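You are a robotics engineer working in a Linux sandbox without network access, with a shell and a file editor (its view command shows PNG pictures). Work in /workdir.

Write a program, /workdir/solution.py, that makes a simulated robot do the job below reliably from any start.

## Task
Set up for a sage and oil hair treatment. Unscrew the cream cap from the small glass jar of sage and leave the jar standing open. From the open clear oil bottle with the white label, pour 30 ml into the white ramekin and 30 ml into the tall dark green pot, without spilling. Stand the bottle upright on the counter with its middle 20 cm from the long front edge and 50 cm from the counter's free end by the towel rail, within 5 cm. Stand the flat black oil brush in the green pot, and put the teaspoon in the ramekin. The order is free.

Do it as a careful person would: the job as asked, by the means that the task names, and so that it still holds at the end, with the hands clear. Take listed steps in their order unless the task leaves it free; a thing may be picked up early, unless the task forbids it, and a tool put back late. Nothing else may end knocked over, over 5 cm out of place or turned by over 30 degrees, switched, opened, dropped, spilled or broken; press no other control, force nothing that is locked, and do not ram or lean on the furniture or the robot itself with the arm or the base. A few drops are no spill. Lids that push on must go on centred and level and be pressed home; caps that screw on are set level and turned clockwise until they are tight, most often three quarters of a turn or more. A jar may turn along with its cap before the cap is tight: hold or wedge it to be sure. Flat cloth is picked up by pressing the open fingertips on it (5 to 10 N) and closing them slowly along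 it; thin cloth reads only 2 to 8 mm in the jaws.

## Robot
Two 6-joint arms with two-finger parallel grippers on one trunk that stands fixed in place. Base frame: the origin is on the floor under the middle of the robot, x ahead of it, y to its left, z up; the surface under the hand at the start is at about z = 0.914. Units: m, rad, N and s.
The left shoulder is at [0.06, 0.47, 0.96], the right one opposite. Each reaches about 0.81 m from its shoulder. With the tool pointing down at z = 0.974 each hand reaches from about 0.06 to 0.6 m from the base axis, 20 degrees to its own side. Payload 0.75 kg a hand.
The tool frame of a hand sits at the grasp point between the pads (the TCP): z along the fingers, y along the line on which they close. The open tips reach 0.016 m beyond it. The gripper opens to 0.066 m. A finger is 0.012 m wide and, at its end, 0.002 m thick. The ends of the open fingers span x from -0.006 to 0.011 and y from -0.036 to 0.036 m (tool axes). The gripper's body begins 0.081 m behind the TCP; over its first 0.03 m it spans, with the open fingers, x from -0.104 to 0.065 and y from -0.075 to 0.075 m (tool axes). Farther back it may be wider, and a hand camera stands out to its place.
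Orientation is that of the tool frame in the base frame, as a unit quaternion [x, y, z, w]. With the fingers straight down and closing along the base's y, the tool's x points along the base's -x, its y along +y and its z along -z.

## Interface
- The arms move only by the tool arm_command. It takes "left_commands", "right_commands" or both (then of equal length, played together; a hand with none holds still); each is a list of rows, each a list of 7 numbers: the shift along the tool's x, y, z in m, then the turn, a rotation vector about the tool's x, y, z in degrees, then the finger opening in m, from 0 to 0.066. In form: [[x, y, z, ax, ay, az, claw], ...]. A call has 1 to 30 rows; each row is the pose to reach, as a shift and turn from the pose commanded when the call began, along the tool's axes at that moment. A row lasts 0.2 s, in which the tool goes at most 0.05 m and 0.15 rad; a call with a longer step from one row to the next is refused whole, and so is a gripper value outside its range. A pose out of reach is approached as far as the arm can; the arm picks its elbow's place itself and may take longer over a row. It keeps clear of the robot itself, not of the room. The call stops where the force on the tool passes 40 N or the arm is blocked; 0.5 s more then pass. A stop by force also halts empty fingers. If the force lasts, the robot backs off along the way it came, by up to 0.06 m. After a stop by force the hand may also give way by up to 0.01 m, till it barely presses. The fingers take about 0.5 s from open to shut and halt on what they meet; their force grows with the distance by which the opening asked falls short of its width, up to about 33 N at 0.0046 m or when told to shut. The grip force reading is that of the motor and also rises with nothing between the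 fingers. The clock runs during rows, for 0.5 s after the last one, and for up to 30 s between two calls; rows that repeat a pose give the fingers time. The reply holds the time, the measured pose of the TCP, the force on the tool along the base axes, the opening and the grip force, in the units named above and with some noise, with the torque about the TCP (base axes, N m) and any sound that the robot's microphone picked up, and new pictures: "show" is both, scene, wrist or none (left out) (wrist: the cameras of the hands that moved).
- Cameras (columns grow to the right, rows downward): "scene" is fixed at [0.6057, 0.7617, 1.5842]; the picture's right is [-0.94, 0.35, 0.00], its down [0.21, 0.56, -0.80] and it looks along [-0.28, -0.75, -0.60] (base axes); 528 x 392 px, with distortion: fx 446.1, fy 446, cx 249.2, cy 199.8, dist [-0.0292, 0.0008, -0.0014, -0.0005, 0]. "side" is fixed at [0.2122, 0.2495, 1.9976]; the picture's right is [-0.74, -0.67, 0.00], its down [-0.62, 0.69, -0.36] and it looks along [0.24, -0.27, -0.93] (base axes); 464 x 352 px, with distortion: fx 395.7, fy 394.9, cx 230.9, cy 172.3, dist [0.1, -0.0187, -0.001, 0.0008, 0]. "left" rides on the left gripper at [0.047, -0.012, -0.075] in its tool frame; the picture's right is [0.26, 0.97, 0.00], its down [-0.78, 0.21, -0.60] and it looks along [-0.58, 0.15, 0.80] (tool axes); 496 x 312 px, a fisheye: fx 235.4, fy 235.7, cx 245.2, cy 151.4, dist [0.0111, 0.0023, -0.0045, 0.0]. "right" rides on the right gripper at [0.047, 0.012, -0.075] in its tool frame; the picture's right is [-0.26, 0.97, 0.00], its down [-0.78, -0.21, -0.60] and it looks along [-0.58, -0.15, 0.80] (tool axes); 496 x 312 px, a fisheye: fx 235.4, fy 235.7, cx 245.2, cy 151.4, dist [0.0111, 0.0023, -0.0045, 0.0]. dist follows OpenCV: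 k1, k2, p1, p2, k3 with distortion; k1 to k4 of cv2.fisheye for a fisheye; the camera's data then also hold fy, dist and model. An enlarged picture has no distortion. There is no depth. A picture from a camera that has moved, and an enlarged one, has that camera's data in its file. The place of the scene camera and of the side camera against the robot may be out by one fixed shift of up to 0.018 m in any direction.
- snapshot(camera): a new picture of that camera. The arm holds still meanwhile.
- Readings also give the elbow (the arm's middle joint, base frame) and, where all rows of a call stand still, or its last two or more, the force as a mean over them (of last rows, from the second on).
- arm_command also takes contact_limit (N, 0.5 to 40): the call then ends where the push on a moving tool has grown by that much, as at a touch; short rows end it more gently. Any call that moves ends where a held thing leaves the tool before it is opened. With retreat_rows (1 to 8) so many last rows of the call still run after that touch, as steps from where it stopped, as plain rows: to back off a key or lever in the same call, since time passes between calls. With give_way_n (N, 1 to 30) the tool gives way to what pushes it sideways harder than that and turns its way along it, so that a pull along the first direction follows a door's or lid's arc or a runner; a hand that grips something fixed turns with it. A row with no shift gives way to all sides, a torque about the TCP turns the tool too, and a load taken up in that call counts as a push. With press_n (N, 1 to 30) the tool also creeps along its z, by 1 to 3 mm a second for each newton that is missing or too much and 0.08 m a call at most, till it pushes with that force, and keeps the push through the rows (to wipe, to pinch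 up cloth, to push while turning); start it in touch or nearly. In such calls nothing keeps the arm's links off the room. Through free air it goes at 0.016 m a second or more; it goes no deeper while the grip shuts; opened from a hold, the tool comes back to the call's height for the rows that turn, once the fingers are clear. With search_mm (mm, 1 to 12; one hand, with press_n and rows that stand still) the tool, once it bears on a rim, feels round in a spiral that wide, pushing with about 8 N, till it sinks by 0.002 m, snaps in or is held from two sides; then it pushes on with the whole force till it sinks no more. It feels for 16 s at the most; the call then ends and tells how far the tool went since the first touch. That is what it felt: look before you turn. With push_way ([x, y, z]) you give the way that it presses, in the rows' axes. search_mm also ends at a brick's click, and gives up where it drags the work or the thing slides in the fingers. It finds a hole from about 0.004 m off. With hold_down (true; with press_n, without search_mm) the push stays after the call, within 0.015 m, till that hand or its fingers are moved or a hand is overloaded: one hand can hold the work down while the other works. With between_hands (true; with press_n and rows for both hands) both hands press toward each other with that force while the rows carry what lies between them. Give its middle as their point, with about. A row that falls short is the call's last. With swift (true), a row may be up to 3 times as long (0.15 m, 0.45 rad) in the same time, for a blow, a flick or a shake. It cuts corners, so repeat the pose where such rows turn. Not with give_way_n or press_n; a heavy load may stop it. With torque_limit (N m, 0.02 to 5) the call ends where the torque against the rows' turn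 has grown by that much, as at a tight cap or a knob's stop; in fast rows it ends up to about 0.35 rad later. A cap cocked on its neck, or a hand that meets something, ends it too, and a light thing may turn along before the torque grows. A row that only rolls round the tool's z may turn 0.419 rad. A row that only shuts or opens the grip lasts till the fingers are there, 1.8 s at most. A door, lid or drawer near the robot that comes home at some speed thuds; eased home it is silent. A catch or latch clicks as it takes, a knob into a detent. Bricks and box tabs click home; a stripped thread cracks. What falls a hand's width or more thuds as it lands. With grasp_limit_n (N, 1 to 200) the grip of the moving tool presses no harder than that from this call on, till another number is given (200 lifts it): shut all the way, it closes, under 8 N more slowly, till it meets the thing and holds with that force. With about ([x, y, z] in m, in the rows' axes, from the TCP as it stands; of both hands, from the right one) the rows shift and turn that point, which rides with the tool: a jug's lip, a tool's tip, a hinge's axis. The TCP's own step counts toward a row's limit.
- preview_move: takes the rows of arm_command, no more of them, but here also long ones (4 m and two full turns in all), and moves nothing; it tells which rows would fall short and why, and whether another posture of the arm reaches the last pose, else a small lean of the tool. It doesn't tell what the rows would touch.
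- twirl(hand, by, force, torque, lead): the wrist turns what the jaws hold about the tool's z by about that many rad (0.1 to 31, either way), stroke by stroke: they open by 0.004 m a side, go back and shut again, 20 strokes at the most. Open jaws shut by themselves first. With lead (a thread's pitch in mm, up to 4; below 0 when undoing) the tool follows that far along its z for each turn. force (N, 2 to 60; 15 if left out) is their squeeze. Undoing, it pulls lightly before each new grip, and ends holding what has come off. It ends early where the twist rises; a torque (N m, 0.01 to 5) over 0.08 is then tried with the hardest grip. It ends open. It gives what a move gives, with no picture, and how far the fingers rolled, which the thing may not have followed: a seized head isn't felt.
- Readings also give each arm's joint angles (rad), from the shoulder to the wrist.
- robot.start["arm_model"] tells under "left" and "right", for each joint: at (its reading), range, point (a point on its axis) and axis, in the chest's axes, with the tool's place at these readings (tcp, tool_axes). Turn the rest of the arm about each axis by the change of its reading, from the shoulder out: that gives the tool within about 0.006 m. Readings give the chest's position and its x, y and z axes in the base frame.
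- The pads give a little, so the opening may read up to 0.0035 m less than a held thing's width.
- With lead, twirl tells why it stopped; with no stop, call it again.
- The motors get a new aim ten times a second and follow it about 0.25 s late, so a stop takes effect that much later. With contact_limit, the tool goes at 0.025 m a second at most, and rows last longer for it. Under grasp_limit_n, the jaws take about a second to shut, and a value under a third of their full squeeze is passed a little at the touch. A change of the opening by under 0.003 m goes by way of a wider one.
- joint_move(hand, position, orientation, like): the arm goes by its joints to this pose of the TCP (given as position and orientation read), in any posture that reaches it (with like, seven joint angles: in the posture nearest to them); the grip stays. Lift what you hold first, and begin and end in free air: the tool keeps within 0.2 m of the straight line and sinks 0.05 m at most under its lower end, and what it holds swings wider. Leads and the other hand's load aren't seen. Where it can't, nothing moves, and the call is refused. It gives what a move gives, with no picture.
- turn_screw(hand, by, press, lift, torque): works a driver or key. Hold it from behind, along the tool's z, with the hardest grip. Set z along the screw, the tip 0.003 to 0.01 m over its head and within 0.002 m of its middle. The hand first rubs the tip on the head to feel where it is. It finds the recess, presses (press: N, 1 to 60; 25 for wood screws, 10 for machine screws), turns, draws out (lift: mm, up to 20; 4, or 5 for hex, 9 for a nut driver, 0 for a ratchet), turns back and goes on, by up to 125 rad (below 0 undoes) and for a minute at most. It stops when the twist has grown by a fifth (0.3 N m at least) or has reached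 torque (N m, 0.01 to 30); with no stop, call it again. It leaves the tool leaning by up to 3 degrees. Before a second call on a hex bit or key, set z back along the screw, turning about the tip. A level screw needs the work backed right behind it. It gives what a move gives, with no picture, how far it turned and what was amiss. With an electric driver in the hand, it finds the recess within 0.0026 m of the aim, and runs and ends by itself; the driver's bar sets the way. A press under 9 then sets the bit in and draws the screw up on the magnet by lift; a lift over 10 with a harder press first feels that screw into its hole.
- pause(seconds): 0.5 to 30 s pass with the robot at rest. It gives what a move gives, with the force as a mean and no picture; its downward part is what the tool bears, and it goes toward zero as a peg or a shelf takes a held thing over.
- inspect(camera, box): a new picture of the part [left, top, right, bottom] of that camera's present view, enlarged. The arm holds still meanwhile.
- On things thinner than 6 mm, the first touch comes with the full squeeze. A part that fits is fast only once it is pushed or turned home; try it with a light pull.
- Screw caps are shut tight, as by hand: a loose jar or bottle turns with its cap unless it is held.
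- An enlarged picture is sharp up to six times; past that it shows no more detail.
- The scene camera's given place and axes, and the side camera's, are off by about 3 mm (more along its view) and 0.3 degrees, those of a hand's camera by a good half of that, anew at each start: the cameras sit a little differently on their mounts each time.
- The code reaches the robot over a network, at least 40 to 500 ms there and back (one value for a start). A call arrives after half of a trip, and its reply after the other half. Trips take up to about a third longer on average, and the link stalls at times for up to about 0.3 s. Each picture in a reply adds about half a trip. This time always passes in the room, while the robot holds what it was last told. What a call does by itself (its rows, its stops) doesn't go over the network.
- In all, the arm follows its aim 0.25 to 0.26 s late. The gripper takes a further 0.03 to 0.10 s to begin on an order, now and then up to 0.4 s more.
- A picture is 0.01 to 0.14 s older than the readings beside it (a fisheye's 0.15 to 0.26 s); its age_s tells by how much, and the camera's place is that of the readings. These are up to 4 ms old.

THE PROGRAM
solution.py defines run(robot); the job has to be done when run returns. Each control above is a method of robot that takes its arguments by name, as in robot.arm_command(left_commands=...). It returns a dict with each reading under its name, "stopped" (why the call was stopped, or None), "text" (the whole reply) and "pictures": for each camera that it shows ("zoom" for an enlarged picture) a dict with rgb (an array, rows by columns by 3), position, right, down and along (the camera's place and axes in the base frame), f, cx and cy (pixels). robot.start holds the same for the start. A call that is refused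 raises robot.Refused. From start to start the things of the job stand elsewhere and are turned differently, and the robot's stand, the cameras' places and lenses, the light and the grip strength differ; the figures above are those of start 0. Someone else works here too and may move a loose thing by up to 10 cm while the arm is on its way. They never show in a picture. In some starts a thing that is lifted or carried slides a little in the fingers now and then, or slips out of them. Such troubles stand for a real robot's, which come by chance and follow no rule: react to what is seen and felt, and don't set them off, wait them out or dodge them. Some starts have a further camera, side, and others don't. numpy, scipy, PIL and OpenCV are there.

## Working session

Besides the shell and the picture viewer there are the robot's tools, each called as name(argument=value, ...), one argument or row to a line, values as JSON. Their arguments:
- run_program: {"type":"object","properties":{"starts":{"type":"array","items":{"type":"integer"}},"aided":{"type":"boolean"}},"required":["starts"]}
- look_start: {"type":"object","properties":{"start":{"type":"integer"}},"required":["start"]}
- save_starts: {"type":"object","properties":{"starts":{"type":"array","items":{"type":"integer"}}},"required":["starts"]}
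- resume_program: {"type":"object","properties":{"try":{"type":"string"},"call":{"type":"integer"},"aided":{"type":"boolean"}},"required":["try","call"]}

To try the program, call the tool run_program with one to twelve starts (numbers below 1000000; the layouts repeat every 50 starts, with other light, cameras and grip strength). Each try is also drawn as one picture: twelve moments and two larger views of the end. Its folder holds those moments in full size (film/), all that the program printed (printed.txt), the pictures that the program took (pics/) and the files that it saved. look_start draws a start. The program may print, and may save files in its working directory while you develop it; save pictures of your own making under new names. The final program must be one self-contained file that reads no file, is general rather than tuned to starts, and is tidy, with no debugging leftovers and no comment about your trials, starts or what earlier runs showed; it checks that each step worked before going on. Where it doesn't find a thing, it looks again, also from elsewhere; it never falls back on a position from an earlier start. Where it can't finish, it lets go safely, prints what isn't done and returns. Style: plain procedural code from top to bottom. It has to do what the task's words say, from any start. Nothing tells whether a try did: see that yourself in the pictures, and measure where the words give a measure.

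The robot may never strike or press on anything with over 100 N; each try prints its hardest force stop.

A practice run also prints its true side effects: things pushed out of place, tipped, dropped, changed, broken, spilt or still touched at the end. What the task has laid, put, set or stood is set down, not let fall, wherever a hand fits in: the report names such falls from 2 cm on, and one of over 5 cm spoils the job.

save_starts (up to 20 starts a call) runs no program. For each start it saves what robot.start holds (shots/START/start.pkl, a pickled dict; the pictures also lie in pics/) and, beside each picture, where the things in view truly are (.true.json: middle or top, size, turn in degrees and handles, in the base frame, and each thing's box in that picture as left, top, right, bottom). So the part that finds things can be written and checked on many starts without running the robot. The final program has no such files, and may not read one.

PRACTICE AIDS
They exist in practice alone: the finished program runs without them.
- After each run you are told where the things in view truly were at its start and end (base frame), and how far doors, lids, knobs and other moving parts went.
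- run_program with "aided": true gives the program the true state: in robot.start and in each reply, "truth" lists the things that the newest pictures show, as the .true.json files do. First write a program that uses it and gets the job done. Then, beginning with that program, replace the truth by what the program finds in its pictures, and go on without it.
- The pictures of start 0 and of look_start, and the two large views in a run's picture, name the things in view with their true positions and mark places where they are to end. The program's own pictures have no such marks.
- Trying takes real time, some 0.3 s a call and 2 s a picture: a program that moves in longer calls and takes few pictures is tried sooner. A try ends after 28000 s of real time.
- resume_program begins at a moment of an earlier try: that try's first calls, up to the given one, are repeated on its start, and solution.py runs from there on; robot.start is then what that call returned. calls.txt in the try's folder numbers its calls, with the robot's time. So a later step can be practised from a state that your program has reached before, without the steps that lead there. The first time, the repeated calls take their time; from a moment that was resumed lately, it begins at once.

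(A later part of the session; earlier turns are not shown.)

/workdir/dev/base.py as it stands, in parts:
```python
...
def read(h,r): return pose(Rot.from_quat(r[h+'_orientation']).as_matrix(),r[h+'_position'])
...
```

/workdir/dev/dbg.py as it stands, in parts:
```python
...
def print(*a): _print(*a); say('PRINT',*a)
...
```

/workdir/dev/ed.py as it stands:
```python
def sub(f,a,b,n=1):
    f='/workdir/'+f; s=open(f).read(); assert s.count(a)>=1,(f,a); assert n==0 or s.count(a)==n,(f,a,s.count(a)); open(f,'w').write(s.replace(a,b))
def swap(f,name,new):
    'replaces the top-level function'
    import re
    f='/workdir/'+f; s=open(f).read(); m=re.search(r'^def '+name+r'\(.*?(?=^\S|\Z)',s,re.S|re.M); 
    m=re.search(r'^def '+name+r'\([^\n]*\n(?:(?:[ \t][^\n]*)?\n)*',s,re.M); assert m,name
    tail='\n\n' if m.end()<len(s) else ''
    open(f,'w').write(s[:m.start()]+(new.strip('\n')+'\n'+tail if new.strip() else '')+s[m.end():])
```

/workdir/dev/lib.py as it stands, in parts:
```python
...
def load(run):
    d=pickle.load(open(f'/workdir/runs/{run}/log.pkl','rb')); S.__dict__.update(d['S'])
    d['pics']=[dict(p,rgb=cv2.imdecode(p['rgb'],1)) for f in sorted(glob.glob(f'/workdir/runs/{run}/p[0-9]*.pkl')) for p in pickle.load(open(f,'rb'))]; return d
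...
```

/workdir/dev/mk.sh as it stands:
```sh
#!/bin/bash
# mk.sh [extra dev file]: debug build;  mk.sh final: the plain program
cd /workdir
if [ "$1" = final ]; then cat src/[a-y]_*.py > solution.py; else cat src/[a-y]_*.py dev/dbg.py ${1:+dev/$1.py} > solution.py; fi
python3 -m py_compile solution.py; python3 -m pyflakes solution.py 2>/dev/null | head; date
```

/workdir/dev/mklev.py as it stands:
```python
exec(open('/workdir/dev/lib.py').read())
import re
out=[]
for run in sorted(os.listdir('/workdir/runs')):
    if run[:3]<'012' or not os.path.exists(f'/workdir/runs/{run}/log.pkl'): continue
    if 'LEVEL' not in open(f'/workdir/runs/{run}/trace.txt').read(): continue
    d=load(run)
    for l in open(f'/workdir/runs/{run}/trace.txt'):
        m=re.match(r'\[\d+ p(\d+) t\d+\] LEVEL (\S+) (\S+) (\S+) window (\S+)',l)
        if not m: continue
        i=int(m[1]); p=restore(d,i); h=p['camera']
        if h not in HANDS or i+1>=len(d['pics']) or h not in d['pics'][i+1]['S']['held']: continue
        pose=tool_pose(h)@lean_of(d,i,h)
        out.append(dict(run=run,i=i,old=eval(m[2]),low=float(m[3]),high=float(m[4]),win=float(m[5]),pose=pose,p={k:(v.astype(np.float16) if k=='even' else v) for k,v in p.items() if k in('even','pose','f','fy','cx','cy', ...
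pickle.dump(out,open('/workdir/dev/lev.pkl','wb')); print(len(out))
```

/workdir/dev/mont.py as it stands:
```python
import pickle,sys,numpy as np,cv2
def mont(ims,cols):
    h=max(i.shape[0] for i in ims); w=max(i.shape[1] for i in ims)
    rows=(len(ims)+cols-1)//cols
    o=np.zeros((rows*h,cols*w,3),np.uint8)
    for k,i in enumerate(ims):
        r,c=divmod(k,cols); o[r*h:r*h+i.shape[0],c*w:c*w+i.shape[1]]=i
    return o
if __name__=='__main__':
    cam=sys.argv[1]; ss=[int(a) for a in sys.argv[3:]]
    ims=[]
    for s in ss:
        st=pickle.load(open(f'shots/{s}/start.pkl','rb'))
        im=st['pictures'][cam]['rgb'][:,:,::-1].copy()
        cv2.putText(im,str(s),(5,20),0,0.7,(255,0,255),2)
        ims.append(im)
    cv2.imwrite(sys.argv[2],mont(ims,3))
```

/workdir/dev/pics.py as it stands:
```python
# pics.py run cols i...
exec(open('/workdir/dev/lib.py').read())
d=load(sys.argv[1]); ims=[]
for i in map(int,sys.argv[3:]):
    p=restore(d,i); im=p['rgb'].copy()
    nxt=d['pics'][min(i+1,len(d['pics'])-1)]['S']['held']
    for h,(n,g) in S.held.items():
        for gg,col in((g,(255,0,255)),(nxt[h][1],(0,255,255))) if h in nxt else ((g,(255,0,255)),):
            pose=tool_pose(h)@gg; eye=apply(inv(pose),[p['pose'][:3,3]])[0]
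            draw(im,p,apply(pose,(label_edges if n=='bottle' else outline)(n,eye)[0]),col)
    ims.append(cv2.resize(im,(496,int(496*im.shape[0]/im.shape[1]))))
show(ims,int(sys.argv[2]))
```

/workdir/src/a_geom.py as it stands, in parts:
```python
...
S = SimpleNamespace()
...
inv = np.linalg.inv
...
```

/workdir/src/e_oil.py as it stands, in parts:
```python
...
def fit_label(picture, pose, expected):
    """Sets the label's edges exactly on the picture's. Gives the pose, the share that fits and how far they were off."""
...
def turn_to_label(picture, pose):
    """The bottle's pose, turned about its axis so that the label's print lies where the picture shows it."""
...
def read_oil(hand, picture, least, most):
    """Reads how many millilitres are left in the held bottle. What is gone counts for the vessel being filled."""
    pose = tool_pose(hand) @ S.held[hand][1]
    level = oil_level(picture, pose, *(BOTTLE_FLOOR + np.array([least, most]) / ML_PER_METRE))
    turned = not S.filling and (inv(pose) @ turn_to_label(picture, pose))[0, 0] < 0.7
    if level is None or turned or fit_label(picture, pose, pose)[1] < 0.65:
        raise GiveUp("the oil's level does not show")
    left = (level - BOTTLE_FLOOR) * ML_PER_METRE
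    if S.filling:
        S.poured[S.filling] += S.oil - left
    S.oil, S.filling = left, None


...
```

View /workdir/runs/018_start281/film.png

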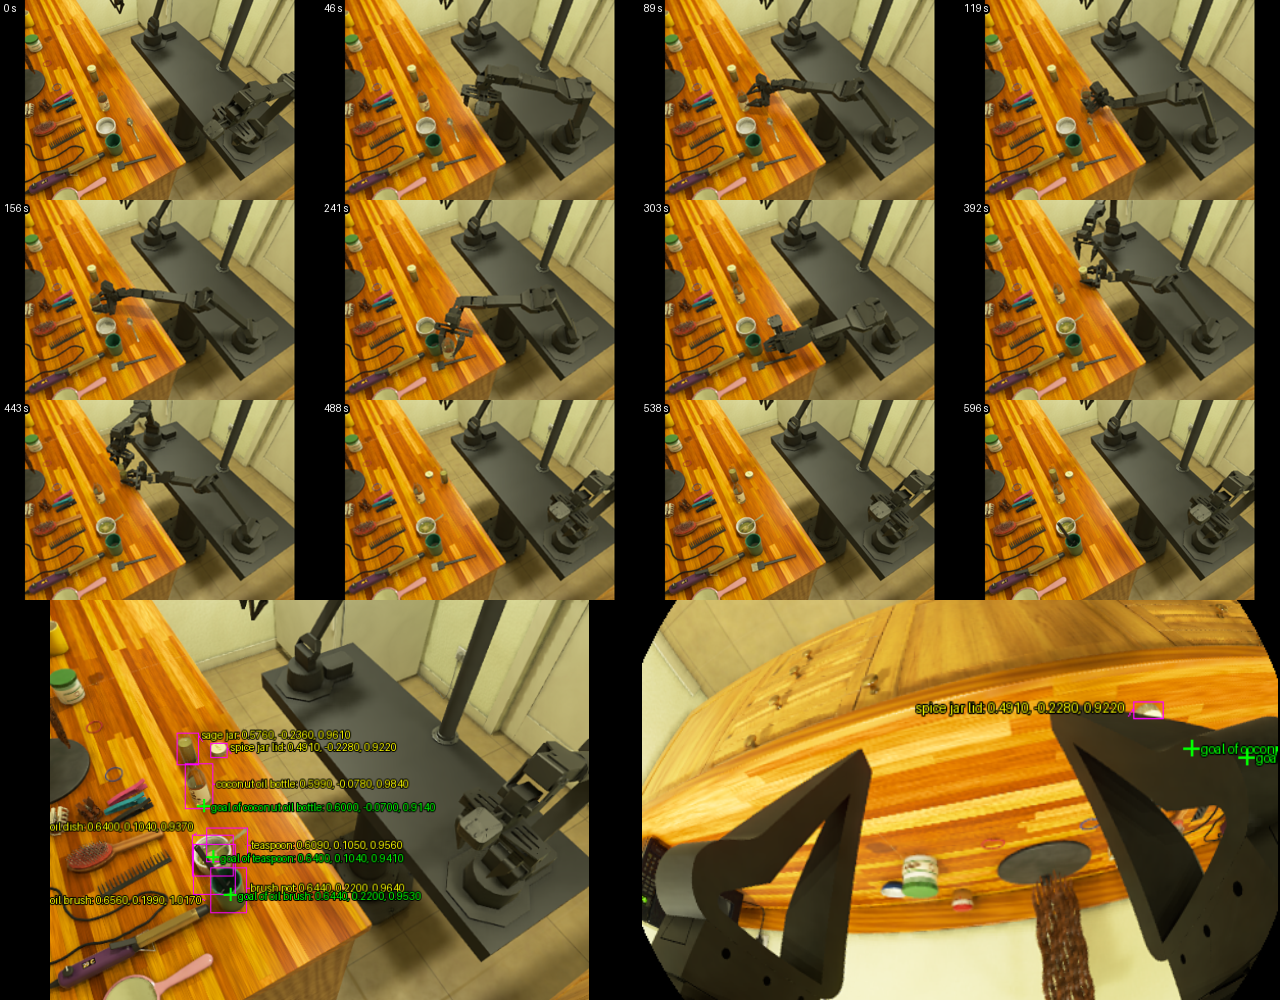

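```bash
cd /workdir; python dev/mklev.py; cat > dev/lv11.py <<'EOF'
exec(open('/workdir/dev/lib.py').read())
L=pickle.load(open('dev/lev.pkl','rb')); Q=[]
for n,e in enumerate(L):
    p=dict(e['p']); p['even']=p['even'].astype(np.float32); pose=e['pose']
    t=inv(pose)@turn_to_label(p,pose); a=np.degrees(np.arctan2(t[1,0],t[0,0])); q=fit_label(p,pose,pose)[1]
    if abs(a)>25 or q<.8: print(n,e['run'],e['i'],'turn %.0f q %.2f win %.0f'%(a,q,e['win']),e['old'])
    else: Q.append(q)
print(np.percentile(Q,[5,25,50,75]))
EOF
python dev/lv11.py
```

```text
288
10 012_start26 26 turn 96 q 0.87 win 90 0.0868
11 012_start26 28 turn 98 q 0.84 win 90 None
12 012_start26 30 turn 94 q 0.88 win 90 None
13 012_start26 32 turn 96 q 0.88 win 90 None
14 012_start26 36 turn 98 q 0.86 win 89 None
15 012_start26 38 turn 98 q 0.87 win 89 None
16 012_start26 40 turn 98 q 0.87 win 89 0.0448
25 012_start48 38 turn 26 q 0.80 win 74 0.0868
26 012_start48 41 turn 26 q 0.80 win 74 None
27 012_start48 44 turn 26 q 0.80 win 74 None
28 012_start48 47 turn 26 q 0.81 win 75 None
29 012_start48 53 turn 22 q 0.78 win 78 None
31 012_start48 59 turn 14 q 0.78 win 85 None
32 012_start48 62 turn 9 q 0.80 win 91 0.0483
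37 012_start5 53 turn 8 q 0.67 win 76 0.0476
38 012_start5 56 turn 3 q 0.65 win 74 0.0442
39 012_start5 59 turn 23 q 0.64 win 73 0.041
40 012_start7 31 turn 94 q 0.82 win 69 0.0866
41 012_start7 33 turn 98 q 0.79 win 66 None
42 012_start7 35 turn 98 q 0.82 win 66 None
43 012_start7 37 turn 98 q 0.82 win 66 None
44 012_start7 47 turn 100 q 0.80 win 59 None
45 012_start7 49 turn 100 q 0.81 win 59 None
46 012_start7 51 turn 100 q 0.82 win 59 None
47 012_start7 53 turn 100 q 0.82 win 59 None
57 014_start33 85 turn 160 q 0.79 win 69 0.087
58 014_start33 87 turn 160 q 0.78 win 69 0.0843
59 014_start33 89 turn 160 q 0.80 win 70 None
218 018_start262 36 turn -50 q 0.94 win 41 0.0608
219 018_start262 39 turn -50 q 0.94 win 42 0.058
220 018_start262 45 turn -50 q 0.98 win 42 0.058
274 018_start280 66 turn 0 q 0.79 win 62 0.0596
275 018_start280 69 turn -0 q 0.77 win 61 0.0483
276 018_start280 72 turn -0 q 0.78 win 61 0.0445
277 018_start280 75 turn -0 q 0.77 win 61 0.0428
278 018_start280 78 turn 0 q 0.77 win 61 0.0427
279 018_start280 81 turn -0 q 0.74 win 61 0.0403
[0.912  0.9393 0.9548 0.9662]
```

```bash
cd /workdir; grep -E "^\[(9[6-9]|1[0-9][0-9]|20[0-9]) " runs/018_start280/trace.txt | grep -vE "   fit|reg |glide" | cut -c1-170; python dev/pics.py 018_start280 3 42 56 60 63 66 81
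```

```text
[96 p42 t191] in_hand right bottle d[2.2, 1.9, -1.1] r[0.6, -0.9, -3.9] gap 0.0428 true[6, 2, 3] yaw4 tilt3/1
[96 p42 t191] LEVEL 0.0588 0.0542 0.0622 window 37.2
[96 p42 t191] POURED ramekin want 1.5 got 3.6 sum 32.0 left 87.8 e -0.06 miss 5.2
[96 p42 t191] ===== pour 30 ml into the pot
[101 p45 t201] in_hand right bottle d[-0.1, -0.5, -0.4] r[-0.2, 0.2, -0.7] gap 0.0428 true[5, 4, 1] yaw3 tilt0/2
[103 p47 t201] reach right [[82, 42, 65, -84, 55, 96], [82, 44, 67, -87, 55, 101]]
[120 p47 t222] fingers right 0.066 0.0658 z 0.0449 F [-0.3  0.7  4.1]
[127 p50 t238] look_at bottle left d[0.3, -8.7, 0.0] r[0.0, 0.0, 2.4] true[8, 10, 0] yaw5 tilt0/0
[127 p50 t238] reach left [[-89, 11, 116, 73, 78, -122], [-79, 12, 115, 79, 70, -119]]
[131 p51 t243] look_at bottle left d[-1.8, -0.2, 0.0] r[0.0, 0.0, -0.4] true[10, 9, 0] yaw5 tilt0/0
[135 p51 t251] fingers left 0 0.0431 z 0.0489 F [-2.8 11.9  1.3]
[137 p52 t254] in_hand left bottle d[5.4, 2.3, -16.2] r[0.4, -0.5, 0.6] gap 0.0428 true[5, 7, 0] yaw4 tilt1/0
[142 p55 t260] in_hand left bottle d[1.3, -0.4, -0.4] r[-0.6, 1.0, 1.5] gap 0.0422 true[5, 9, 1] yaw4 tilt1/1
[144 p57 t260] check_place pot d[0.0, 0.0, 0.0] r[0.0, 0.0, 0.0] true[8, 5, 0] yaw93 tilt0/0
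[144 p57 t260] reach left [[-55, 11, 95, 72, 75, -99], [-48, 15, 95, 75, 68, 5]]
[146 p58 t264] in_hand left bottle d[-0.0, -0.0, 0.0] r[-0.0, 0.0, -0.0] gap 0.0422 true[5, 9, 2] yaw4 tilt0/1
[146 p58 t264] LEVEL 0.0595 0.0551 0.0624 window 61.6
[148 p60 t264] check_place pot d[-7.3, 0.8, 0.0] r[0.0, 0.0, 0.0] true[0, 6, 0] yaw93 tilt0/0
[152 p63 t270] in_hand left bottle d[-0.0, -0.0, 0.0] r[-0.0, 0.0, -0.0] gap 0.0422 true[5, 9, 2] yaw4 tilt0/1
[154 p65 t270] check_place pot d[0.0, 0.0, 0.0] r[0.0, 0.0, 0.0] true[0, 6, 0] yaw93 tilt0/0
[154 p65 t270] reach left [[-56, 10, 97, 72, 76, -100], [-48, 14, 96, 75, 68, 4]]
[157 p66 t275] in_hand left bottle d[0.4, 0.1, -0.7] r[-0.1, 0.1, 0.1] gap 0.0422 true[3, 9, 2] yaw4 tilt0/1
[157 p66 t275] LEVEL 0.0596 0.0558 0.0632 window 61.8
[159 p68 t275] check_place pot d[-0.2, 0.2, 0.0] r[0.0, 0.0, 0.0] true[0, 6, 0] yaw93 tilt0/0
[164 p68 t293] TIP left 18.6 89.07 88.88 2.6
[165 p69 t293] in_hand left bottle d[1.4, 0.6, -0.5] r[-0.6, 0.9, -0.5] gap 0.0417 true[4, 9, 2] yaw4 tilt2/2
[165 p69 t293] LEVEL 0.0483 0.0395 0.0565 window 61.3
[165 p69 t293] POURED pot want 18.6 got 18.5 sum 18.5 left 70.7 e -0.06 miss 0.8
[167 p71 t293] check_place pot d[0.1, 0.0, 0.0] r[0.0, 0.0, 0.0] true[0, 6, 0] yaw93 tilt0/0
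[172 p71 t311] TIP left 7.52 89.75 89.68 2.3
[173 p72 t311] in_hand left bottle d[0.0, 0.8, -0.2] r[-0.0, 0.1, 0.0] gap 0.0415 true[4, 9, 2] yaw4 tilt2/2
[173 p72 t311] LEVEL 0.0445 0.0359 0.0495 window 61.3
[173 p72 t311] POURED pot want 7.5 got 6.2 sum 24.7 left 64.6 e -0.22 miss 2.2
[175 p74 t311] check_place pot d[0.0, 0.0, 0.0] r[0.0, 0.0, 0.0] true[0, 6, 0] yaw93 tilt0/0
[180 p74 t329] TIP left 3.81 90.01 89.90 2.7
[181 p75 t329] in_hand left bottle d[0.2, 0.1, -0.5] r[-0.1, 0.3, -0.6] gap 0.0415 true[3, 8, 1] yaw3 tilt2/2
[181 p75 t329] LEVEL 0.0428 0.0348 0.0458 window 60.7
[181 p75 t329] POURED pot want 3.8 got 2.8 sum 27.4 left 61.8 e -0.36 miss 3.4
[183 p77 t329] check_place pot d[0.0, 0.0, 0.0] r[0.0, 0.0, 0.0] true[0, 6, 0] yaw93 tilt0/0
[188 p77 t350] TIP left 2.14 90.11 89.83 5.6
[189 p78 t350] in_hand left bottle d[0.3, 0.5, 0.2] r[0.1, -0.1, 0.0] gap 0.0415 true[3, 8, 1] yaw3 tilt2/2
[189 p78 t350] LEVEL 0.0427 0.0337 0.0441 window 60.7
[189 p78 t350] POURED pot want 2.1 got 0.2 sum 27.6 left 61.6 e -0.68 miss 3.5
[191 p80 t350] check_place pot d[0.0, 0.0, 0.0] r[0.0, 0.0, 0.0] true[0, 6, 0] yaw93 tilt0/0
[196 p80 t368] TIP left 2.04 90.43 90.33 2.9
[197 p81 t368] in_hand left bottle d[1.5, 0.5, -0.3] r[-0.6, 1.0, 0.5] gap 0.0405 true[4, 7, 1] yaw4 tilt3/3
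[197 p81 t368] LEVEL 0.0403 0.0345 0.0439 window 61.3
[197 p81 t368] POURED pot want 2.0 got 4.0 sum 31.6 left 57.6 e -0.42 miss 7.9
[197 p81 t368] ===== stand the bottle at its place
[203 p84 t380] in_hand left bottle d[-0.3, 0.6, 0.2] r[0.1, -0.1, 0.7] gap 0.0405 true[8, 6, 3] yaw5 tilt0/0
[205 p86 t380] reach left [[-52, 48, 46, -46, 33, 57], [-52, 49, 50, -52, 30, 64]]
```

View /workdir/v/a.png

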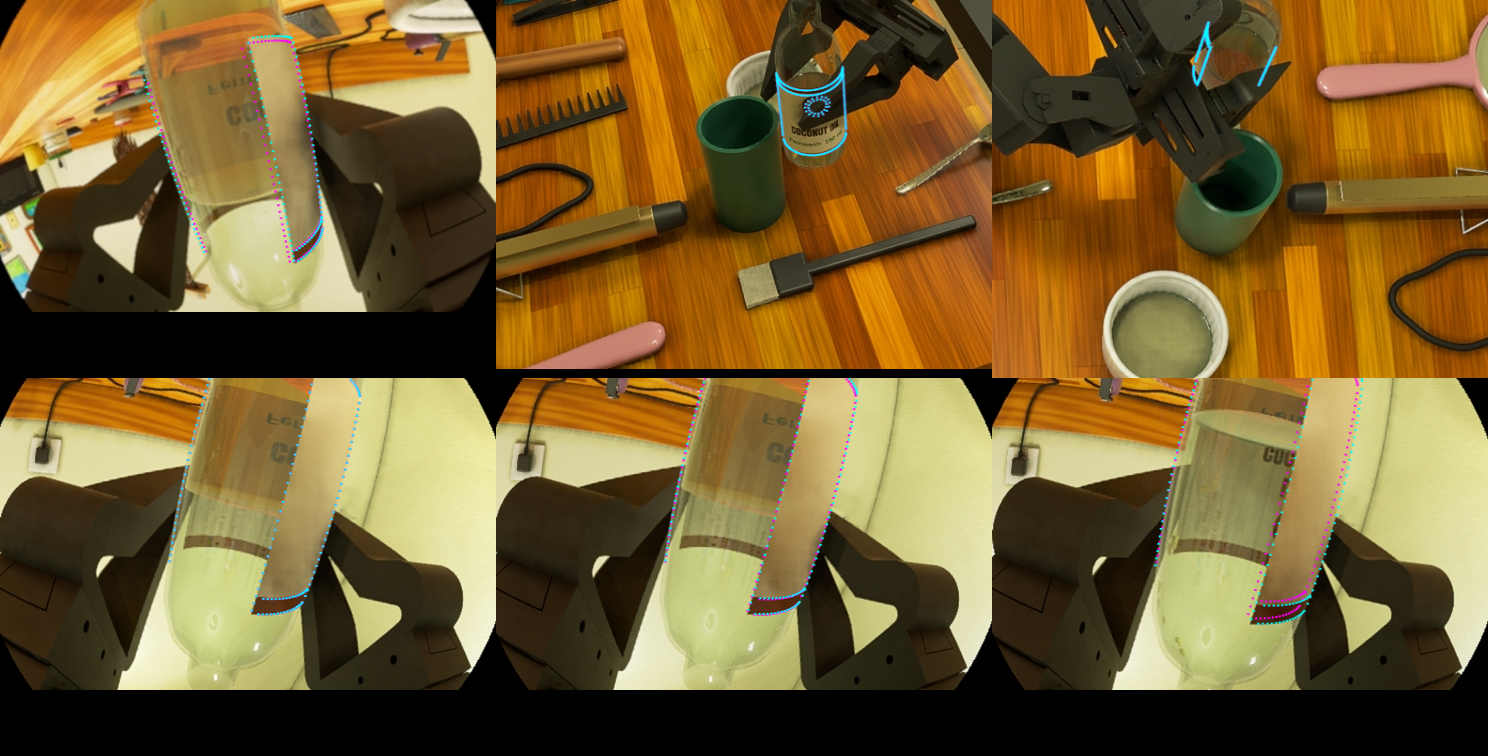

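```bash
cd /workdir; cat > dev/t2.py <<'EOF'
exec(open('/workdir/dev/lib.py').read())
for run in sorted(os.listdir('runs')):
    if run[:3] not in sys.argv[1:]: continue
    out=[]
    for f in sorted(glob.glob(f'runs/{run}/p[0-9]*.pkl')):
        for p in pickle.load(open(f,'rb')):
            for h,(n,g) in p['S']['held'].items():
                if n=='bottle':
                    z=-g[0,3]/g[0,2]; out.append((h[0],round(z*1e3),round((g[2,3]+z*g[2,2])*1e3),round(np.degrees(np.arcsin(-g[2,2]))),round(p['S']['reply'][h+'_finger_gap']*1e3,1)))
    if out:
        k=max(out,key=lambda o:o[2]); print(run,'first',out[0],'farthest',k,'height',min(o[1] for o in out),max(o[1] for o in out),'pitch',min(o[3] for o in out),max(o[3] for o in out),'gap',min(o[4] for o in out))
EOF
python dev/t2.py 013 014 015 017 018
```

```text
014_start26 first ('r', 50, -7, 22, 43.1) farthest ('r', 51, -5, 22, 43.1) height 46 51 pitch 21 22 gap 42.9
014_start33 first ('r', 51, -7, 22, 43.9) farthest ('r', 43, -5, 22, 44.2) height 42 53 pitch 21 22 gap 43.6
014_start39 first ('r', 50, -6, 22, 43.5) farthest ('l', 49, -5, 22, 43.6) height 45 50 pitch 20 22 gap 42.9
014_start43 first ('r', 48, -5, 22, 44.4) farthest ('r', 48, -5, 22, 44.4) height 45 52 pitch 22 23 gap 44.1
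014_start48 first ('l', 51, -7, 22, 43.6) farthest ('r', 51, -5, 22, 43.4) height 44 52 pitch 21 22 gap 43.3
014_start7 first ('r', 49, -6, 22, 44.4) farthest ('r', 49, -6, 22, 44.4) height 45 51 pitch 21 22 gap 43.2
015_start24 first ('r', 47, -5, 22, 43.6) farthest ('r', 47, -5, 22, 43.6) height 44 49 pitch 21 22 gap 42.9
015_start25 first ('r', 51, -6, 22, 44.2) farthest ('r', 51, -6, 22, 44.2) height 50 60 pitch 16 22 gap 43.9
015_start27 first ('r', 52, -5, 22, 43.2) farthest ('r', 52, -5, 22, 43.2) height 46 56 pitch 21 24 gap 42.7
015_start28 first ('r', 50, -6, 22, 42.5) farthest ('r', 50, -5, 22, 43.3) height 45 53 pitch 21 22 gap 41.7
015_start33 first ('r', 78, -2, 45, 46.6) farthest ('r', 78, -2, 45, 46.6) height 46 78 pitch 16 46 gap 40.3
015_start39 first ('r', 50, -6, 22, 43.3) farthest ('r', 47, -5, 22, 43.9) height 42 51 pitch 21 22 gap 43.3
017_start250 first ('r', 51, -6, 22, 43.2) farthest ('r', 51, -6, 22, 43.2) height 48 54 pitch 16 22 gap 40.2
017_start251 first ('r', 51, -7, 22, 42.8) farthest ('r', 51, -7, 22, 42.8) height 47 51 pitch 21 22 gap 42.8
017_start252 first ('r', 50, -6, 22, 43.4) farthest ('r', 50, -6, 22, 43.4) height 48 50 pitch 19 22 gap 43.2
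017_start253 first ('r', 52, -8, 22, 43.5) farthest ('r', 49, -4, 22, 44.7) height 49 53 pitch 17 22 gap 42.6
017_start256 first ('r', 49, -5, 22, 43.3) farthest ('r', 49, -5, 22, 43.3) height 43 49 pitch 21 22 gap 43.2
017_start260 first ('r', 49, -5, 22, 44.0) farthest ('r', 49, -5, 22, 44.0) height 47 51 pitch 20 22 gap 43.0
017_start261 first ('r', 51, -6, 22, 43.8) farthest ('r', 51, -5, 22, 43.8) height 47 51 pitch 21 22 gap 43.8
018_start262 first ('r', 50, -5, 22, 43.1) farthest ('r', 50, -5, 22, 43.1) height 46 58 pitch 21 22 gap 41.0
018_start263 first ('r', 49, -5, 22, 44.2) farthest ('r', 49, -5, 22, 44.2) height 45 52 pitch 21 22 gap 43.6
018_start264 first ('r', 50, -6, 22, 43.3) farthest ('r', 50, -6, 22, 43.3) height 46 51 pitch 19 23 gap 43.1
018_start265 first ('r', 51, -7, 22, 43.4) farthest ('r', 51, -7, 22, 43.4) height 49 51 pitch 20 22 gap 43.1
018_start279 first ('r', 49, -5, 22, 43.7) farthest ('r', 49, -5, 22, 43.7) height 46 49 pitch 20 22 gap 43.4
018_start280 first ('r', 50, -5, 22, 43.1) farthest ('r', 50, -5, 22, 43.1) height 48 77 pitch 19 25 gap 40.5
018_start281 first ('l', 52, -7, 22, 43.6) farthest ('l', 52, -7, 22, 43.6) height 51 52 pitch 20 22 gap 43.3
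```

```bash
cd /workdir; python - <<'EOF'
exec(open('/workdir/dev/ed.py').read())
sub('src/e_oil.py','''    turned = not S.filling and (inv(pose) @ turn_to_label(picture, pose))[0, 0] < 0.7
    if level is None or turned or fit_label(picture, pose, pose)[1] < 0.65:
''','''    turned = not S.filling and (inv(pose) @ turn_to_label(picture, pose))[0, 0] < 0.7
    if level is None or fit_label(picture, pose, pose)[1] < (0.92 if turned else 0.65):
''')
EOF
bash dev/mk.sh
```

```text
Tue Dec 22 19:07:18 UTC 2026
```

run_program(
  starts=[282,284,285,286,287,288,290],
  aided=true,
)

```text
start 282: the program ran to its end; ended at 1512 s after 988 calls; force stops 56, the hardest at 48 N; side effects: oil bottle tipped; spilled 63 ml or g; something was spilt; picture: runs/019_start282/film.png
truly, at the start (base frame, m): sage jar middle [0.555, -0.303, 0.961], turned 172.0 degrees; coconut oil bottle middle [0.601, -0.09, 0.984], turned -1.0 degrees; oil dish middle [0.489, -0.009, 0.937], turned 38.0 degrees; brush pot middle [0.593, 0.125, 0.964], turned -12.0 degrees; counter front top [0.535, -0.45, 0.914], turned -180.0 degrees; oil brush middle [0.569, 0.23, 0.918], turned 160.0 degrees; teaspoon middle [0.477, -0.154, 0.921], turned -54.0 degrees; spice jar lid middle [0.555, -0.303, 1.005], turned 172.0 degrees
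truly, at the end (base frame, m): sage jar middle [0.552, -0.302, 0.961], turned 162.0 degrees; coconut oil bottle middle [0.554, 0.083, 0.938], turned -153.0 degrees; oil dish middle [0.489, -0.009, 0.937], turned 38.0 degrees; brush pot middle [0.593, 0.125, 0.964], turned -12.0 degrees; counter front top [0.535, -0.45, 0.914], turned -180.0 degrees; oil brush middle [0.617, 0.125, 1.015], turned -177.0 degrees; teaspoon middle [0.469, -0.024, 0.955], turned 37.0 degrees; spice jar lid middle [0.485, -0.235, 0.922], turned 120.0 degrees
truly, parts that move: black clip lever turns from 0 (shut) to 34 (open) degrees: -0 at the start, -0 to -0 on the way, -0 at the end; pink clip lever turns from 0 (shut) to 34 (open) degrees: -0 at the start, -0 to -0 on the way, -0 at the end; teal clip lever turns from 0 (shut) to 34 (open) degrees: -0 at the start, -0 to -0 on the way, -0 at the end; top end chest drawer slides from 0 (shut) to 455 (open) mm: 0 at the start, 0 to 0 on the way, 0 at the end; curling iron clamp turns from 0 (shut) to 24 (open) degrees: -0 at the start, -0 to -0 on the way, -0 at the end; brown claw clip wing turns from 0 (shut) to 58 (open) degrees: -0 at the start, -0 to -0 on the way, -0 at the end; second end chest drawer slides from 0 (shut) to 455 (open) mm: 0 at the start, 0 to 0 on the way, 0 at the end; curling iron dial turns from 0 (shut) to 240 (open) degrees: 0 at the start, 0 to 0 on the way, 0 at the end
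While trying to pour 30 ml into the ramekin: the things keep moving.
While trying to pour 30 ml into the ramekin: the right arm is held up.
The right hand cannot be drawn back: the right arm is held up.
The right hand cannot be drawn back: the right arm is held up.
While trying to pour 30 ml into the ramekin: the right arm is held up.
The right hand cannot be drawn back: the right arm is held up.
The right hand cannot be drawn back: the right arm is held up.
While trying to pour 30 ml into the ramekin: the right arm is held up.
The right hand cannot be drawn back: the right arm is held up.
The right hand cannot be drawn back: the right arm is held up.
While trying to pour 30 ml into the pot: the things keep moving.
The right hand cannot be drawn back: the bottle slipped out of the fingers.
While trying to pour 30 ml into the pot: the bottle is no longer where it was.
While trying to pour 30 ml into the pot: the bottle is no longer where it was.
While trying to pour 30 ml into the pot: the bottle is no longer where it was.
While trying to stand the bottle at its place: the bottle is no longer where it was.
While trying to stand the bottle at its place: the bottle is no longer where it was.
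While trying to stand the bottle at its place: the bottle is no longer where it was.
While trying to stand the bottle at its place: the bottle cannot be found.
While trying to put the teaspoon in the ramekin: the spoon slipped out of the fingers.
While trying to unscrew the jar's cap: the right hand has no room or reach.
While trying to unscrew the jar's cap: the right hand has no room or reach.
While trying to pour 30 ml into the ramekin: the bottle cannot be found.
While trying to pour 30 ml into the ramekin: the bottle cannot be found.
While trying to pour 30 ml into the pot: the bottle cannot be found.
While trying to pour 30 ml into the pot: the bottle cannot be found.
While trying to stand the bottle at its place: the bottle cannot be found.
While trying to stand the bottle at its place: the bottle cannot be found.
Not done: pour 30 ml into the ramekin; pour 30 ml into the pot; stand the bottle at its place.

start 284: the program ran to its end; ended at 845 s after 487 calls; force stops 0; side effects: none; picture: runs/019_start284/film.png
truly, at the start (base frame, m): sage jar middle [0.527, -0.343, 0.961], turned -132.0 degrees; coconut oil bottle middle [0.549, -0.178, 0.984], turned 172.0 degrees; oil dish middle [0.549, 0.017, 0.937], turned -153.0 degrees; brush pot middle [0.55, 0.175, 0.964], turned -119.0 degrees; counter front top [0.485, -0.4, 0.914], turned -180.0 degrees; oil brush middle [0.454, 0.301, 0.918], turned -169.0 degrees; teaspoon middle [0.4, -0.06, 0.921], turned -97.0 degrees; spice jar lid middle [0.527, -0.343, 1.005], turned -132.0 degrees
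truly, at the end (base frame, m): sage jar middle [0.525, -0.343, 0.961], turned -133.0 degrees; coconut oil bottle middle [0.551, -0.124, 0.984], turned 132.0 degrees; oil dish middle [0.549, 0.017, 0.937], turned -153.0 degrees; brush pot middle [0.55, 0.175, 0.964], turned -119.0 degrees; counter front top [0.485, -0.4, 0.914], turned -180.0 degrees; oil brush middle [0.571, 0.184, 1.013], turned -157.0 degrees; teaspoon middle [0.517, 0.003, 0.957], turned 18.0 degrees; spice jar lid middle [0.439, -0.182, 0.922], turned -178.0 degrees
truly, parts that move: pink clip lever turns from 0 (shut) to 34 (open) degrees: -0 at the start, -0 to -0 on the way, -0 at the end; black clip lever turns from 0 (shut) to 34 (open) degrees: -0 at the start, -0 to -0 on the way, -0 at the end; teal clip lever turns from 0 (shut) to 34 (open) degrees: -0 at the start, -0 to -0 on the way, -0 at the end; brown claw clip wing turns from 0 (shut) to 58 (open) degrees: -0 at the start, -0 to -0 on the way, -0 at the end; top end chest drawer slides from 0 (shut) to 455 (open) mm: 0 at the start, 0 to 0 on the way, 0 at the end; curling iron clamp turns from 0 (shut) to 24 (open) degrees: -0 at the start, -0 to -0 on the way, -0 at the end; second end chest drawer slides from 0 (shut) to 455 (open) mm: 0 at the start, 0 to 0 on the way, 0 at the end; curling iron dial turns from 0 (shut) to 240 (open) degrees: 0 at the start, 0 to 0 on the way, 0 at the end
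All done.

start 285: the program ran to its end; ended at 650 s after 463 calls; force stops 0; side effects: none; picture: runs/019_start285/film.png
truly, at the start (base frame, m): sage jar middle [0.452, -0.283, 0.961], turned -94.0 degrees; coconut oil bottle middle [0.559, -0.142, 0.984], turned -67.0 degrees; oil dish middle [0.532, -0.049, 0.937], turned 87.0 degrees; brush pot middle [0.524, 0.078, 0.964], turned -6.0 degrees; counter front top [0.485, -0.5, 0.914], turned -180.0 degrees; oil brush middle [0.55, 0.193, 0.918], turned -9.0 degrees; teaspoon middle [0.389, -0.096, 0.921], turned -114.0 degrees; spice jar lid middle [0.452, -0.283, 1.005], turned -94.0 degrees
truly, at the end (base frame, m): sage jar middle [0.452, -0.288, 0.961], turned -84.0 degrees; coconut oil bottle middle [0.548, -0.224, 0.984], turned 102.0 degrees; oil dish middle [0.532, -0.049, 0.937], turned 87.0 degrees; brush pot middle [0.524, 0.078, 0.964], turned -6.0 degrees; counter front top [0.485, -0.5, 0.914], turned -180.0 degrees; oil brush middle [0.517, 0.056, 1.013], turned 73.0 degrees; teaspoon middle [0.546, -0.015, 0.957], turned -121.0 degrees; spice jar lid middle [0.443, -0.196, 0.922], turned -142.0 degrees
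truly, parts that move: black clip lever turns from 0 (shut) to 34 (open) degrees: -0 at the start, -0 to -0 on the way, -0 at the end; pink clip lever turns from 0 (shut) to 34 (open) degrees: -0 at the start, -0 to -0 on the way, -0 at the end; teal clip lever turns from 0 (shut) to 34 (open) degrees: -0 at the start, -0 to -0 on the way, -0 at the end; top end chest drawer slides from 0 (shut) to 455 (open) mm: 0 at the start, 0 to 0 on the way, 0 at the end; curling iron clamp turns from 0 (shut) to 24 (open) degrees: -0 at the start, -0 to -0 on the way, -0 at the end; second end chest drawer slides from 0 (shut) to 455 (open) mm: 0 at the start, 0 to 0 on the way, 0 at the end; brown claw clip wing turns from 0 (shut) to 58 (open) degrees: -0 at the start, -0 to -0 on the way, -0 at the end; curling iron dial turns from 0 (shut) to 240 (open) degrees: 0 at the start, 0 to 0 on the way, 0 at the end
All done.

start 286: the program ran to its end; ended at 570 s after 398 calls; force stops 0; side effects: none; picture: runs/019_start286/film.png
truly, at the start (base frame, m): sage jar middle [0.426, -0.216, 0.961], turned 32.0 degrees; coconut oil bottle middle [0.502, -0.201, 0.984], turned -73.0 degrees; oil dish middle [0.563, -0.018, 0.937], turned -29.0 degrees; brush pot middle [0.473, 0.126, 0.964], turned 158.0 degrees; counter front top [0.435, -0.45, 0.914], turned -180.0 degrees; oil brush middle [0.449, 0.245, 0.918], turned 15.0 degrees; teaspoon middle [0.356, -0.081, 0.921], turned -28.0 degrees; spice jar lid middle [0.426, -0.216, 1.005], turned 32.0 degrees
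truly, at the end (base frame, m): sage jar middle [0.427, -0.217, 0.961], turned 22.0 degrees; coconut oil bottle middle [0.498, -0.175, 0.984], turned -79.0 degrees; oil dish middle [0.563, -0.018, 0.937], turned -29.0 degrees; brush pot middle [0.473, 0.126, 0.964], turned 158.0 degrees; counter front top [0.435, -0.45, 0.914], turned -180.0 degrees; oil brush middle [0.476, 0.103, 1.013], turned 97.0 degrees; teaspoon middle [0.559, -0.052, 0.957], turned 69.0 degrees; spice jar lid middle [0.357, -0.171, 0.922], turned -66.0 degrees
truly, parts that move: black clip lever turns from 0 (shut) to 34 (open) degrees: -0 at the start, -0 to -0 on the way, -0 at the end; pink clip lever turns from 0 (shut) to 34 (open) degrees: -0 at the start, -0 to -0 on the way, -0 at the end; teal clip lever turns from 0 (shut) to 34 (open) degrees: -0 at the start, -0 to -0 on the way, -0 at the end; brown claw clip wing turns from 0 (shut) to 58 (open) degrees: -0 at the start, -0 to -0 on the way, -0 at the end; top end chest drawer slides from 0 (shut) to 455 (open) mm: 0 at the start, 0 to 0 on the way, 0 at the end; curling iron clamp turns from 0 (shut) to 24 (open) degrees: -0 at the start, -0 to -0 on the way, -0 at the end; second end chest drawer slides from 0 (shut) to 455 (open) mm: 0 at the start, 0 to 0 on the way, 0 at the end; curling iron dial turns from 0 (shut) to 240 (open) degrees: 0 at the start, 0 to 0 on the way, 0 at the end
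All done.

start 287: the program ran to its end; ended at 588 s after 416 calls; force stops 0; side effects: none; picture: runs/019_start287/film.png
truly, at the start (base frame, m): sage jar middle [0.465, -0.243, 0.961], turned -70.0 degrees; coconut oil bottle middle [0.462, -0.052, 0.984], turned 180.0 degrees; oil dish middle [0.511, 0.073, 0.937], turned -88.0 degrees; brush pot middle [0.326, 0.161, 0.964], turned -168.0 degrees; counter front top [0.385, -0.4, 0.914], turned -180.0 degrees; oil brush middle [0.423, 0.282, 0.918], turned 172.0 degrees; teaspoon middle [0.325, -0.033, 0.921], turned -65.0 degrees; spice jar lid middle [0.465, -0.243, 1.005], turned -70.0 degrees; hair lock middle [0.71, -0.461, 1.213]; hair lock middle [0.71, -0.472, 1.214]; hair lock middle [0.71, -0.45, 1.213]; hair lock middle [0.71, -0.439, 1.208]; hair lock middle [0.71, -0.483, 1.218]; hair lock middle [0.71, -0.493, 1.222]; hair lock middle [0.71, -0.428, 1.212]; hair lock middle [0.71, -0.417, 1.217]
truly, at the end (base frame, m): sage jar middle [0.464, -0.243, 0.961], turned -62.0 degrees; coconut oil bottle middle [0.446, -0.122, 0.984], turned 147.0 degrees; oil dish middle [0.511, 0.073, 0.937], turned -88.0 degrees; brush pot middle [0.326, 0.161, 0.964], turned -168.0 degrees; counter front top [0.385, -0.4, 0.914], turned -180.0 degrees; oil brush middle [0.348, 0.166, 1.013], turned -166.0 degrees; teaspoon middle [0.505, 0.043, 0.956], turned 80.0 degrees; spice jar lid middle [0.334, -0.15, 0.922], turned -125.0 degrees
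truly, parts that move: pink clip lever turns from 0 (shut) to 34 (open) degrees: -0 at the start, -0 to -0 on the way, -0 at the end; black clip lever turns from 0 (shut) to 34 (open) degrees: -0 at the start, -0 to -0 on the way, -0 at the end; teal clip lever turns from 0 (shut) to 34 (open) degrees: -0 at the start, -0 to -0 on the way, -0 at the end; brown claw clip wing turns from 0 (shut) to 58 (open) degrees: -0 at the start, -0 to -0 on the way, -0 at the end; top end chest drawer slides from 0 (shut) to 455 (open) mm: 0 at the start, 0 to 0 on the way, 0 at the end; curling iron clamp turns from 0 (shut) to 24 (open) degrees: -0 at the start, -0 to -0 on the way, -0 at the end; curling iron dial turns from 0 (shut) to 240 (open) degrees: 0 at the start, 0 to 0 on the way, 0 at the end; second end chest drawer slides from 0 (shut) to 455 (open) mm: 0 at the start, 0 to 0 on the way, 0 at the end
While trying to put the jar back: the open jar slipped out of the fingers.
All done.

start 288: the program ran to its end; ended at 732 s after 420 calls; force stops 0; side effects: none; picture: runs/019_start288/film.png
truly, at the start (base frame, m): sage jar middle [0.346, -0.3, 0.961], turned -81.0 degrees; coconut oil bottle middle [0.44, -0.179, 0.984], turned 62.0 degrees; oil dish middle [0.514, -0.08, 0.937], turned -83.0 degrees; brush pot middle [0.393, 0.138, 0.964], turned -92.0 degrees; counter front top [0.385, -0.5, 0.914], turned -180.0 degrees; oil brush middle [0.291, 0.119, 0.918], turned 96.0 degrees; teaspoon middle [0.341, -0.09, 0.921], turned 164.0 degrees; spice jar lid middle [0.346, -0.3, 1.005], turned -81.0 degrees; pink clip lever middle [0.62, -0.35, 0.929], turned to -0.0 degrees (shut 0.0, open 34.0); elastic hair tie middle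 [0.634, -0.441, 0.916]; hair lock middle [0.71, -0.507, 1.224]; hair lock middle [0.71, -0.517, 1.217]; hair lock middle [0.71, -0.528, 1.212]; sectioning clip middle [0.62, -0.35, 0.922], turned -172.0 degrees; hair lock middle [0.71, -0.539, 1.208]; hair lock middle [0.71, -0.55, 1.213]
truly, at the end (base frame, m): sage jar middle [0.343, -0.3, 0.961], turned -83.0 degrees; coconut oil bottle middle [0.45, -0.232, 0.984], turned 15.0 degrees; oil dish middle [0.514, -0.08, 0.937], turned -83.0 degrees; brush pot middle [0.393, 0.138, 0.964], turned -92.0 degrees; counter front top [0.385, -0.5, 0.914], turned -180.0 degrees; oil brush middle [0.388, 0.115, 1.013], turned 77.0 degrees; teaspoon middle [0.523, -0.044, 0.957], turned -99.0 degrees; spice jar lid middle [0.365, -0.134, 0.922], turned -110.0 degrees
truly, parts that move: pink clip lever turns from 0 (shut) to 34 (open) degrees: -0 at the start, -0 to -0 on the way, -0 at the end; black clip lever turns from 0 (shut) to 34 (open) degrees: -0 at the start, -0 to -0 on the way, -0 at the end; teal clip lever turns from 0 (shut) to 34 (open) degrees: -0 at the start, -0 to -0 on the way, -0 at the end; curling iron clamp turns from 0 (shut) to 24 (open) degrees: -0 at the start, -0 to -0 on the way, -0 at the end; curling iron dial turns from 0 (shut) to 240 (open) degrees: 0 at the start, 0 to 0 on the way, 0 at the end; second end chest drawer slides from 0 (shut) to 455 (open) mm: 0 at the start, 0 to 0 on the way, 0 at the end; top end chest drawer slides from 0 (shut) to 455 (open) mm: 0 at the start, 0 to 0 on the way, 0 at the end; brown claw clip wing turns from 0 (shut) to 58 (open) degrees: -0 at the start, -0 to -0 on the way, -0 at the end
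All done.

start 290: the program ran to its end; ended at 559 s after 407 calls; force stops 0; side effects: none; picture: runs/019_start290/film.png
truly, at the start (base frame, m): sage jar middle [0.443, -0.292, 0.961], turned -171.0 degrees; coconut oil bottle middle [0.5, -0.17, 0.984], turned -39.0 degrees; oil dish middle [0.54, -0.008, 0.937], turned -82.0 degrees; brush pot middle [0.382, 0.119, 0.964], turned 21.0 degrees; counter front top [0.435, -0.45, 0.914], turned -180.0 degrees; oil brush middle [0.399, 0.233, 0.918], turned 157.0 degrees; teaspoon middle [0.419, -0.006, 0.921], turned 54.0 degrees; spice jar lid middle [0.443, -0.292, 1.005], turned -171.0 degrees
truly, at the end (base frame, m): sage jar middle [0.442, -0.293, 0.961], turned -172.0 degrees; coconut oil bottle middle [0.501, -0.174, 0.984], turned -11.0 degrees; oil dish middle [0.54, -0.008, 0.937], turned -82.0 degrees; brush pot middle [0.382, 0.119, 0.964], turned 21.0 degrees; counter front top [0.435, -0.45, 0.914], turned -180.0 degrees; oil brush middle [0.402, 0.131, 1.013], turned -150.0 degrees; teaspoon middle [0.51, 0.007, 0.956], turned -18.0 degrees; spice jar lid middle [0.389, -0.173, 0.922], turned 137.0 degrees
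truly, parts that move: black clip lever turns from 0 (shut) to 34 (open) degrees: -0 at the start, -0 to -0 on the way, -0 at the end; pink clip lever turns from 0 (shut) to 34 (open) degrees: -0 at the start, -0 to -0 on the way, -0 at the end; teal clip lever turns from 0 (shut) to 34 (open) degrees: -0 at the start, -0 to -0 on the way, -0 at the end; brown claw clip wing turns from 0 (shut) to 58 (open) degrees: -0 at the start, -0 to -0 on the way, -0 at the end; curling iron clamp turns from 0 (shut) to 24 (open) degrees: -0 at the start, -0 to -0 on the way, -0 at the end; second end chest drawer slides from 0 (shut) to 455 (open) mm: 0 at the start, 0 to 0 on the way, 0 at the end; top end chest drawer slides from 0 (shut) to 455 (open) mm: 0 at the start, 0 to 0 on the way, 0 at the end; curling iron dial turns from 0 (shut) to 240 (open) degrees: 0 at the start, 0 to 0 on the way, 0 at the end
All done.
```

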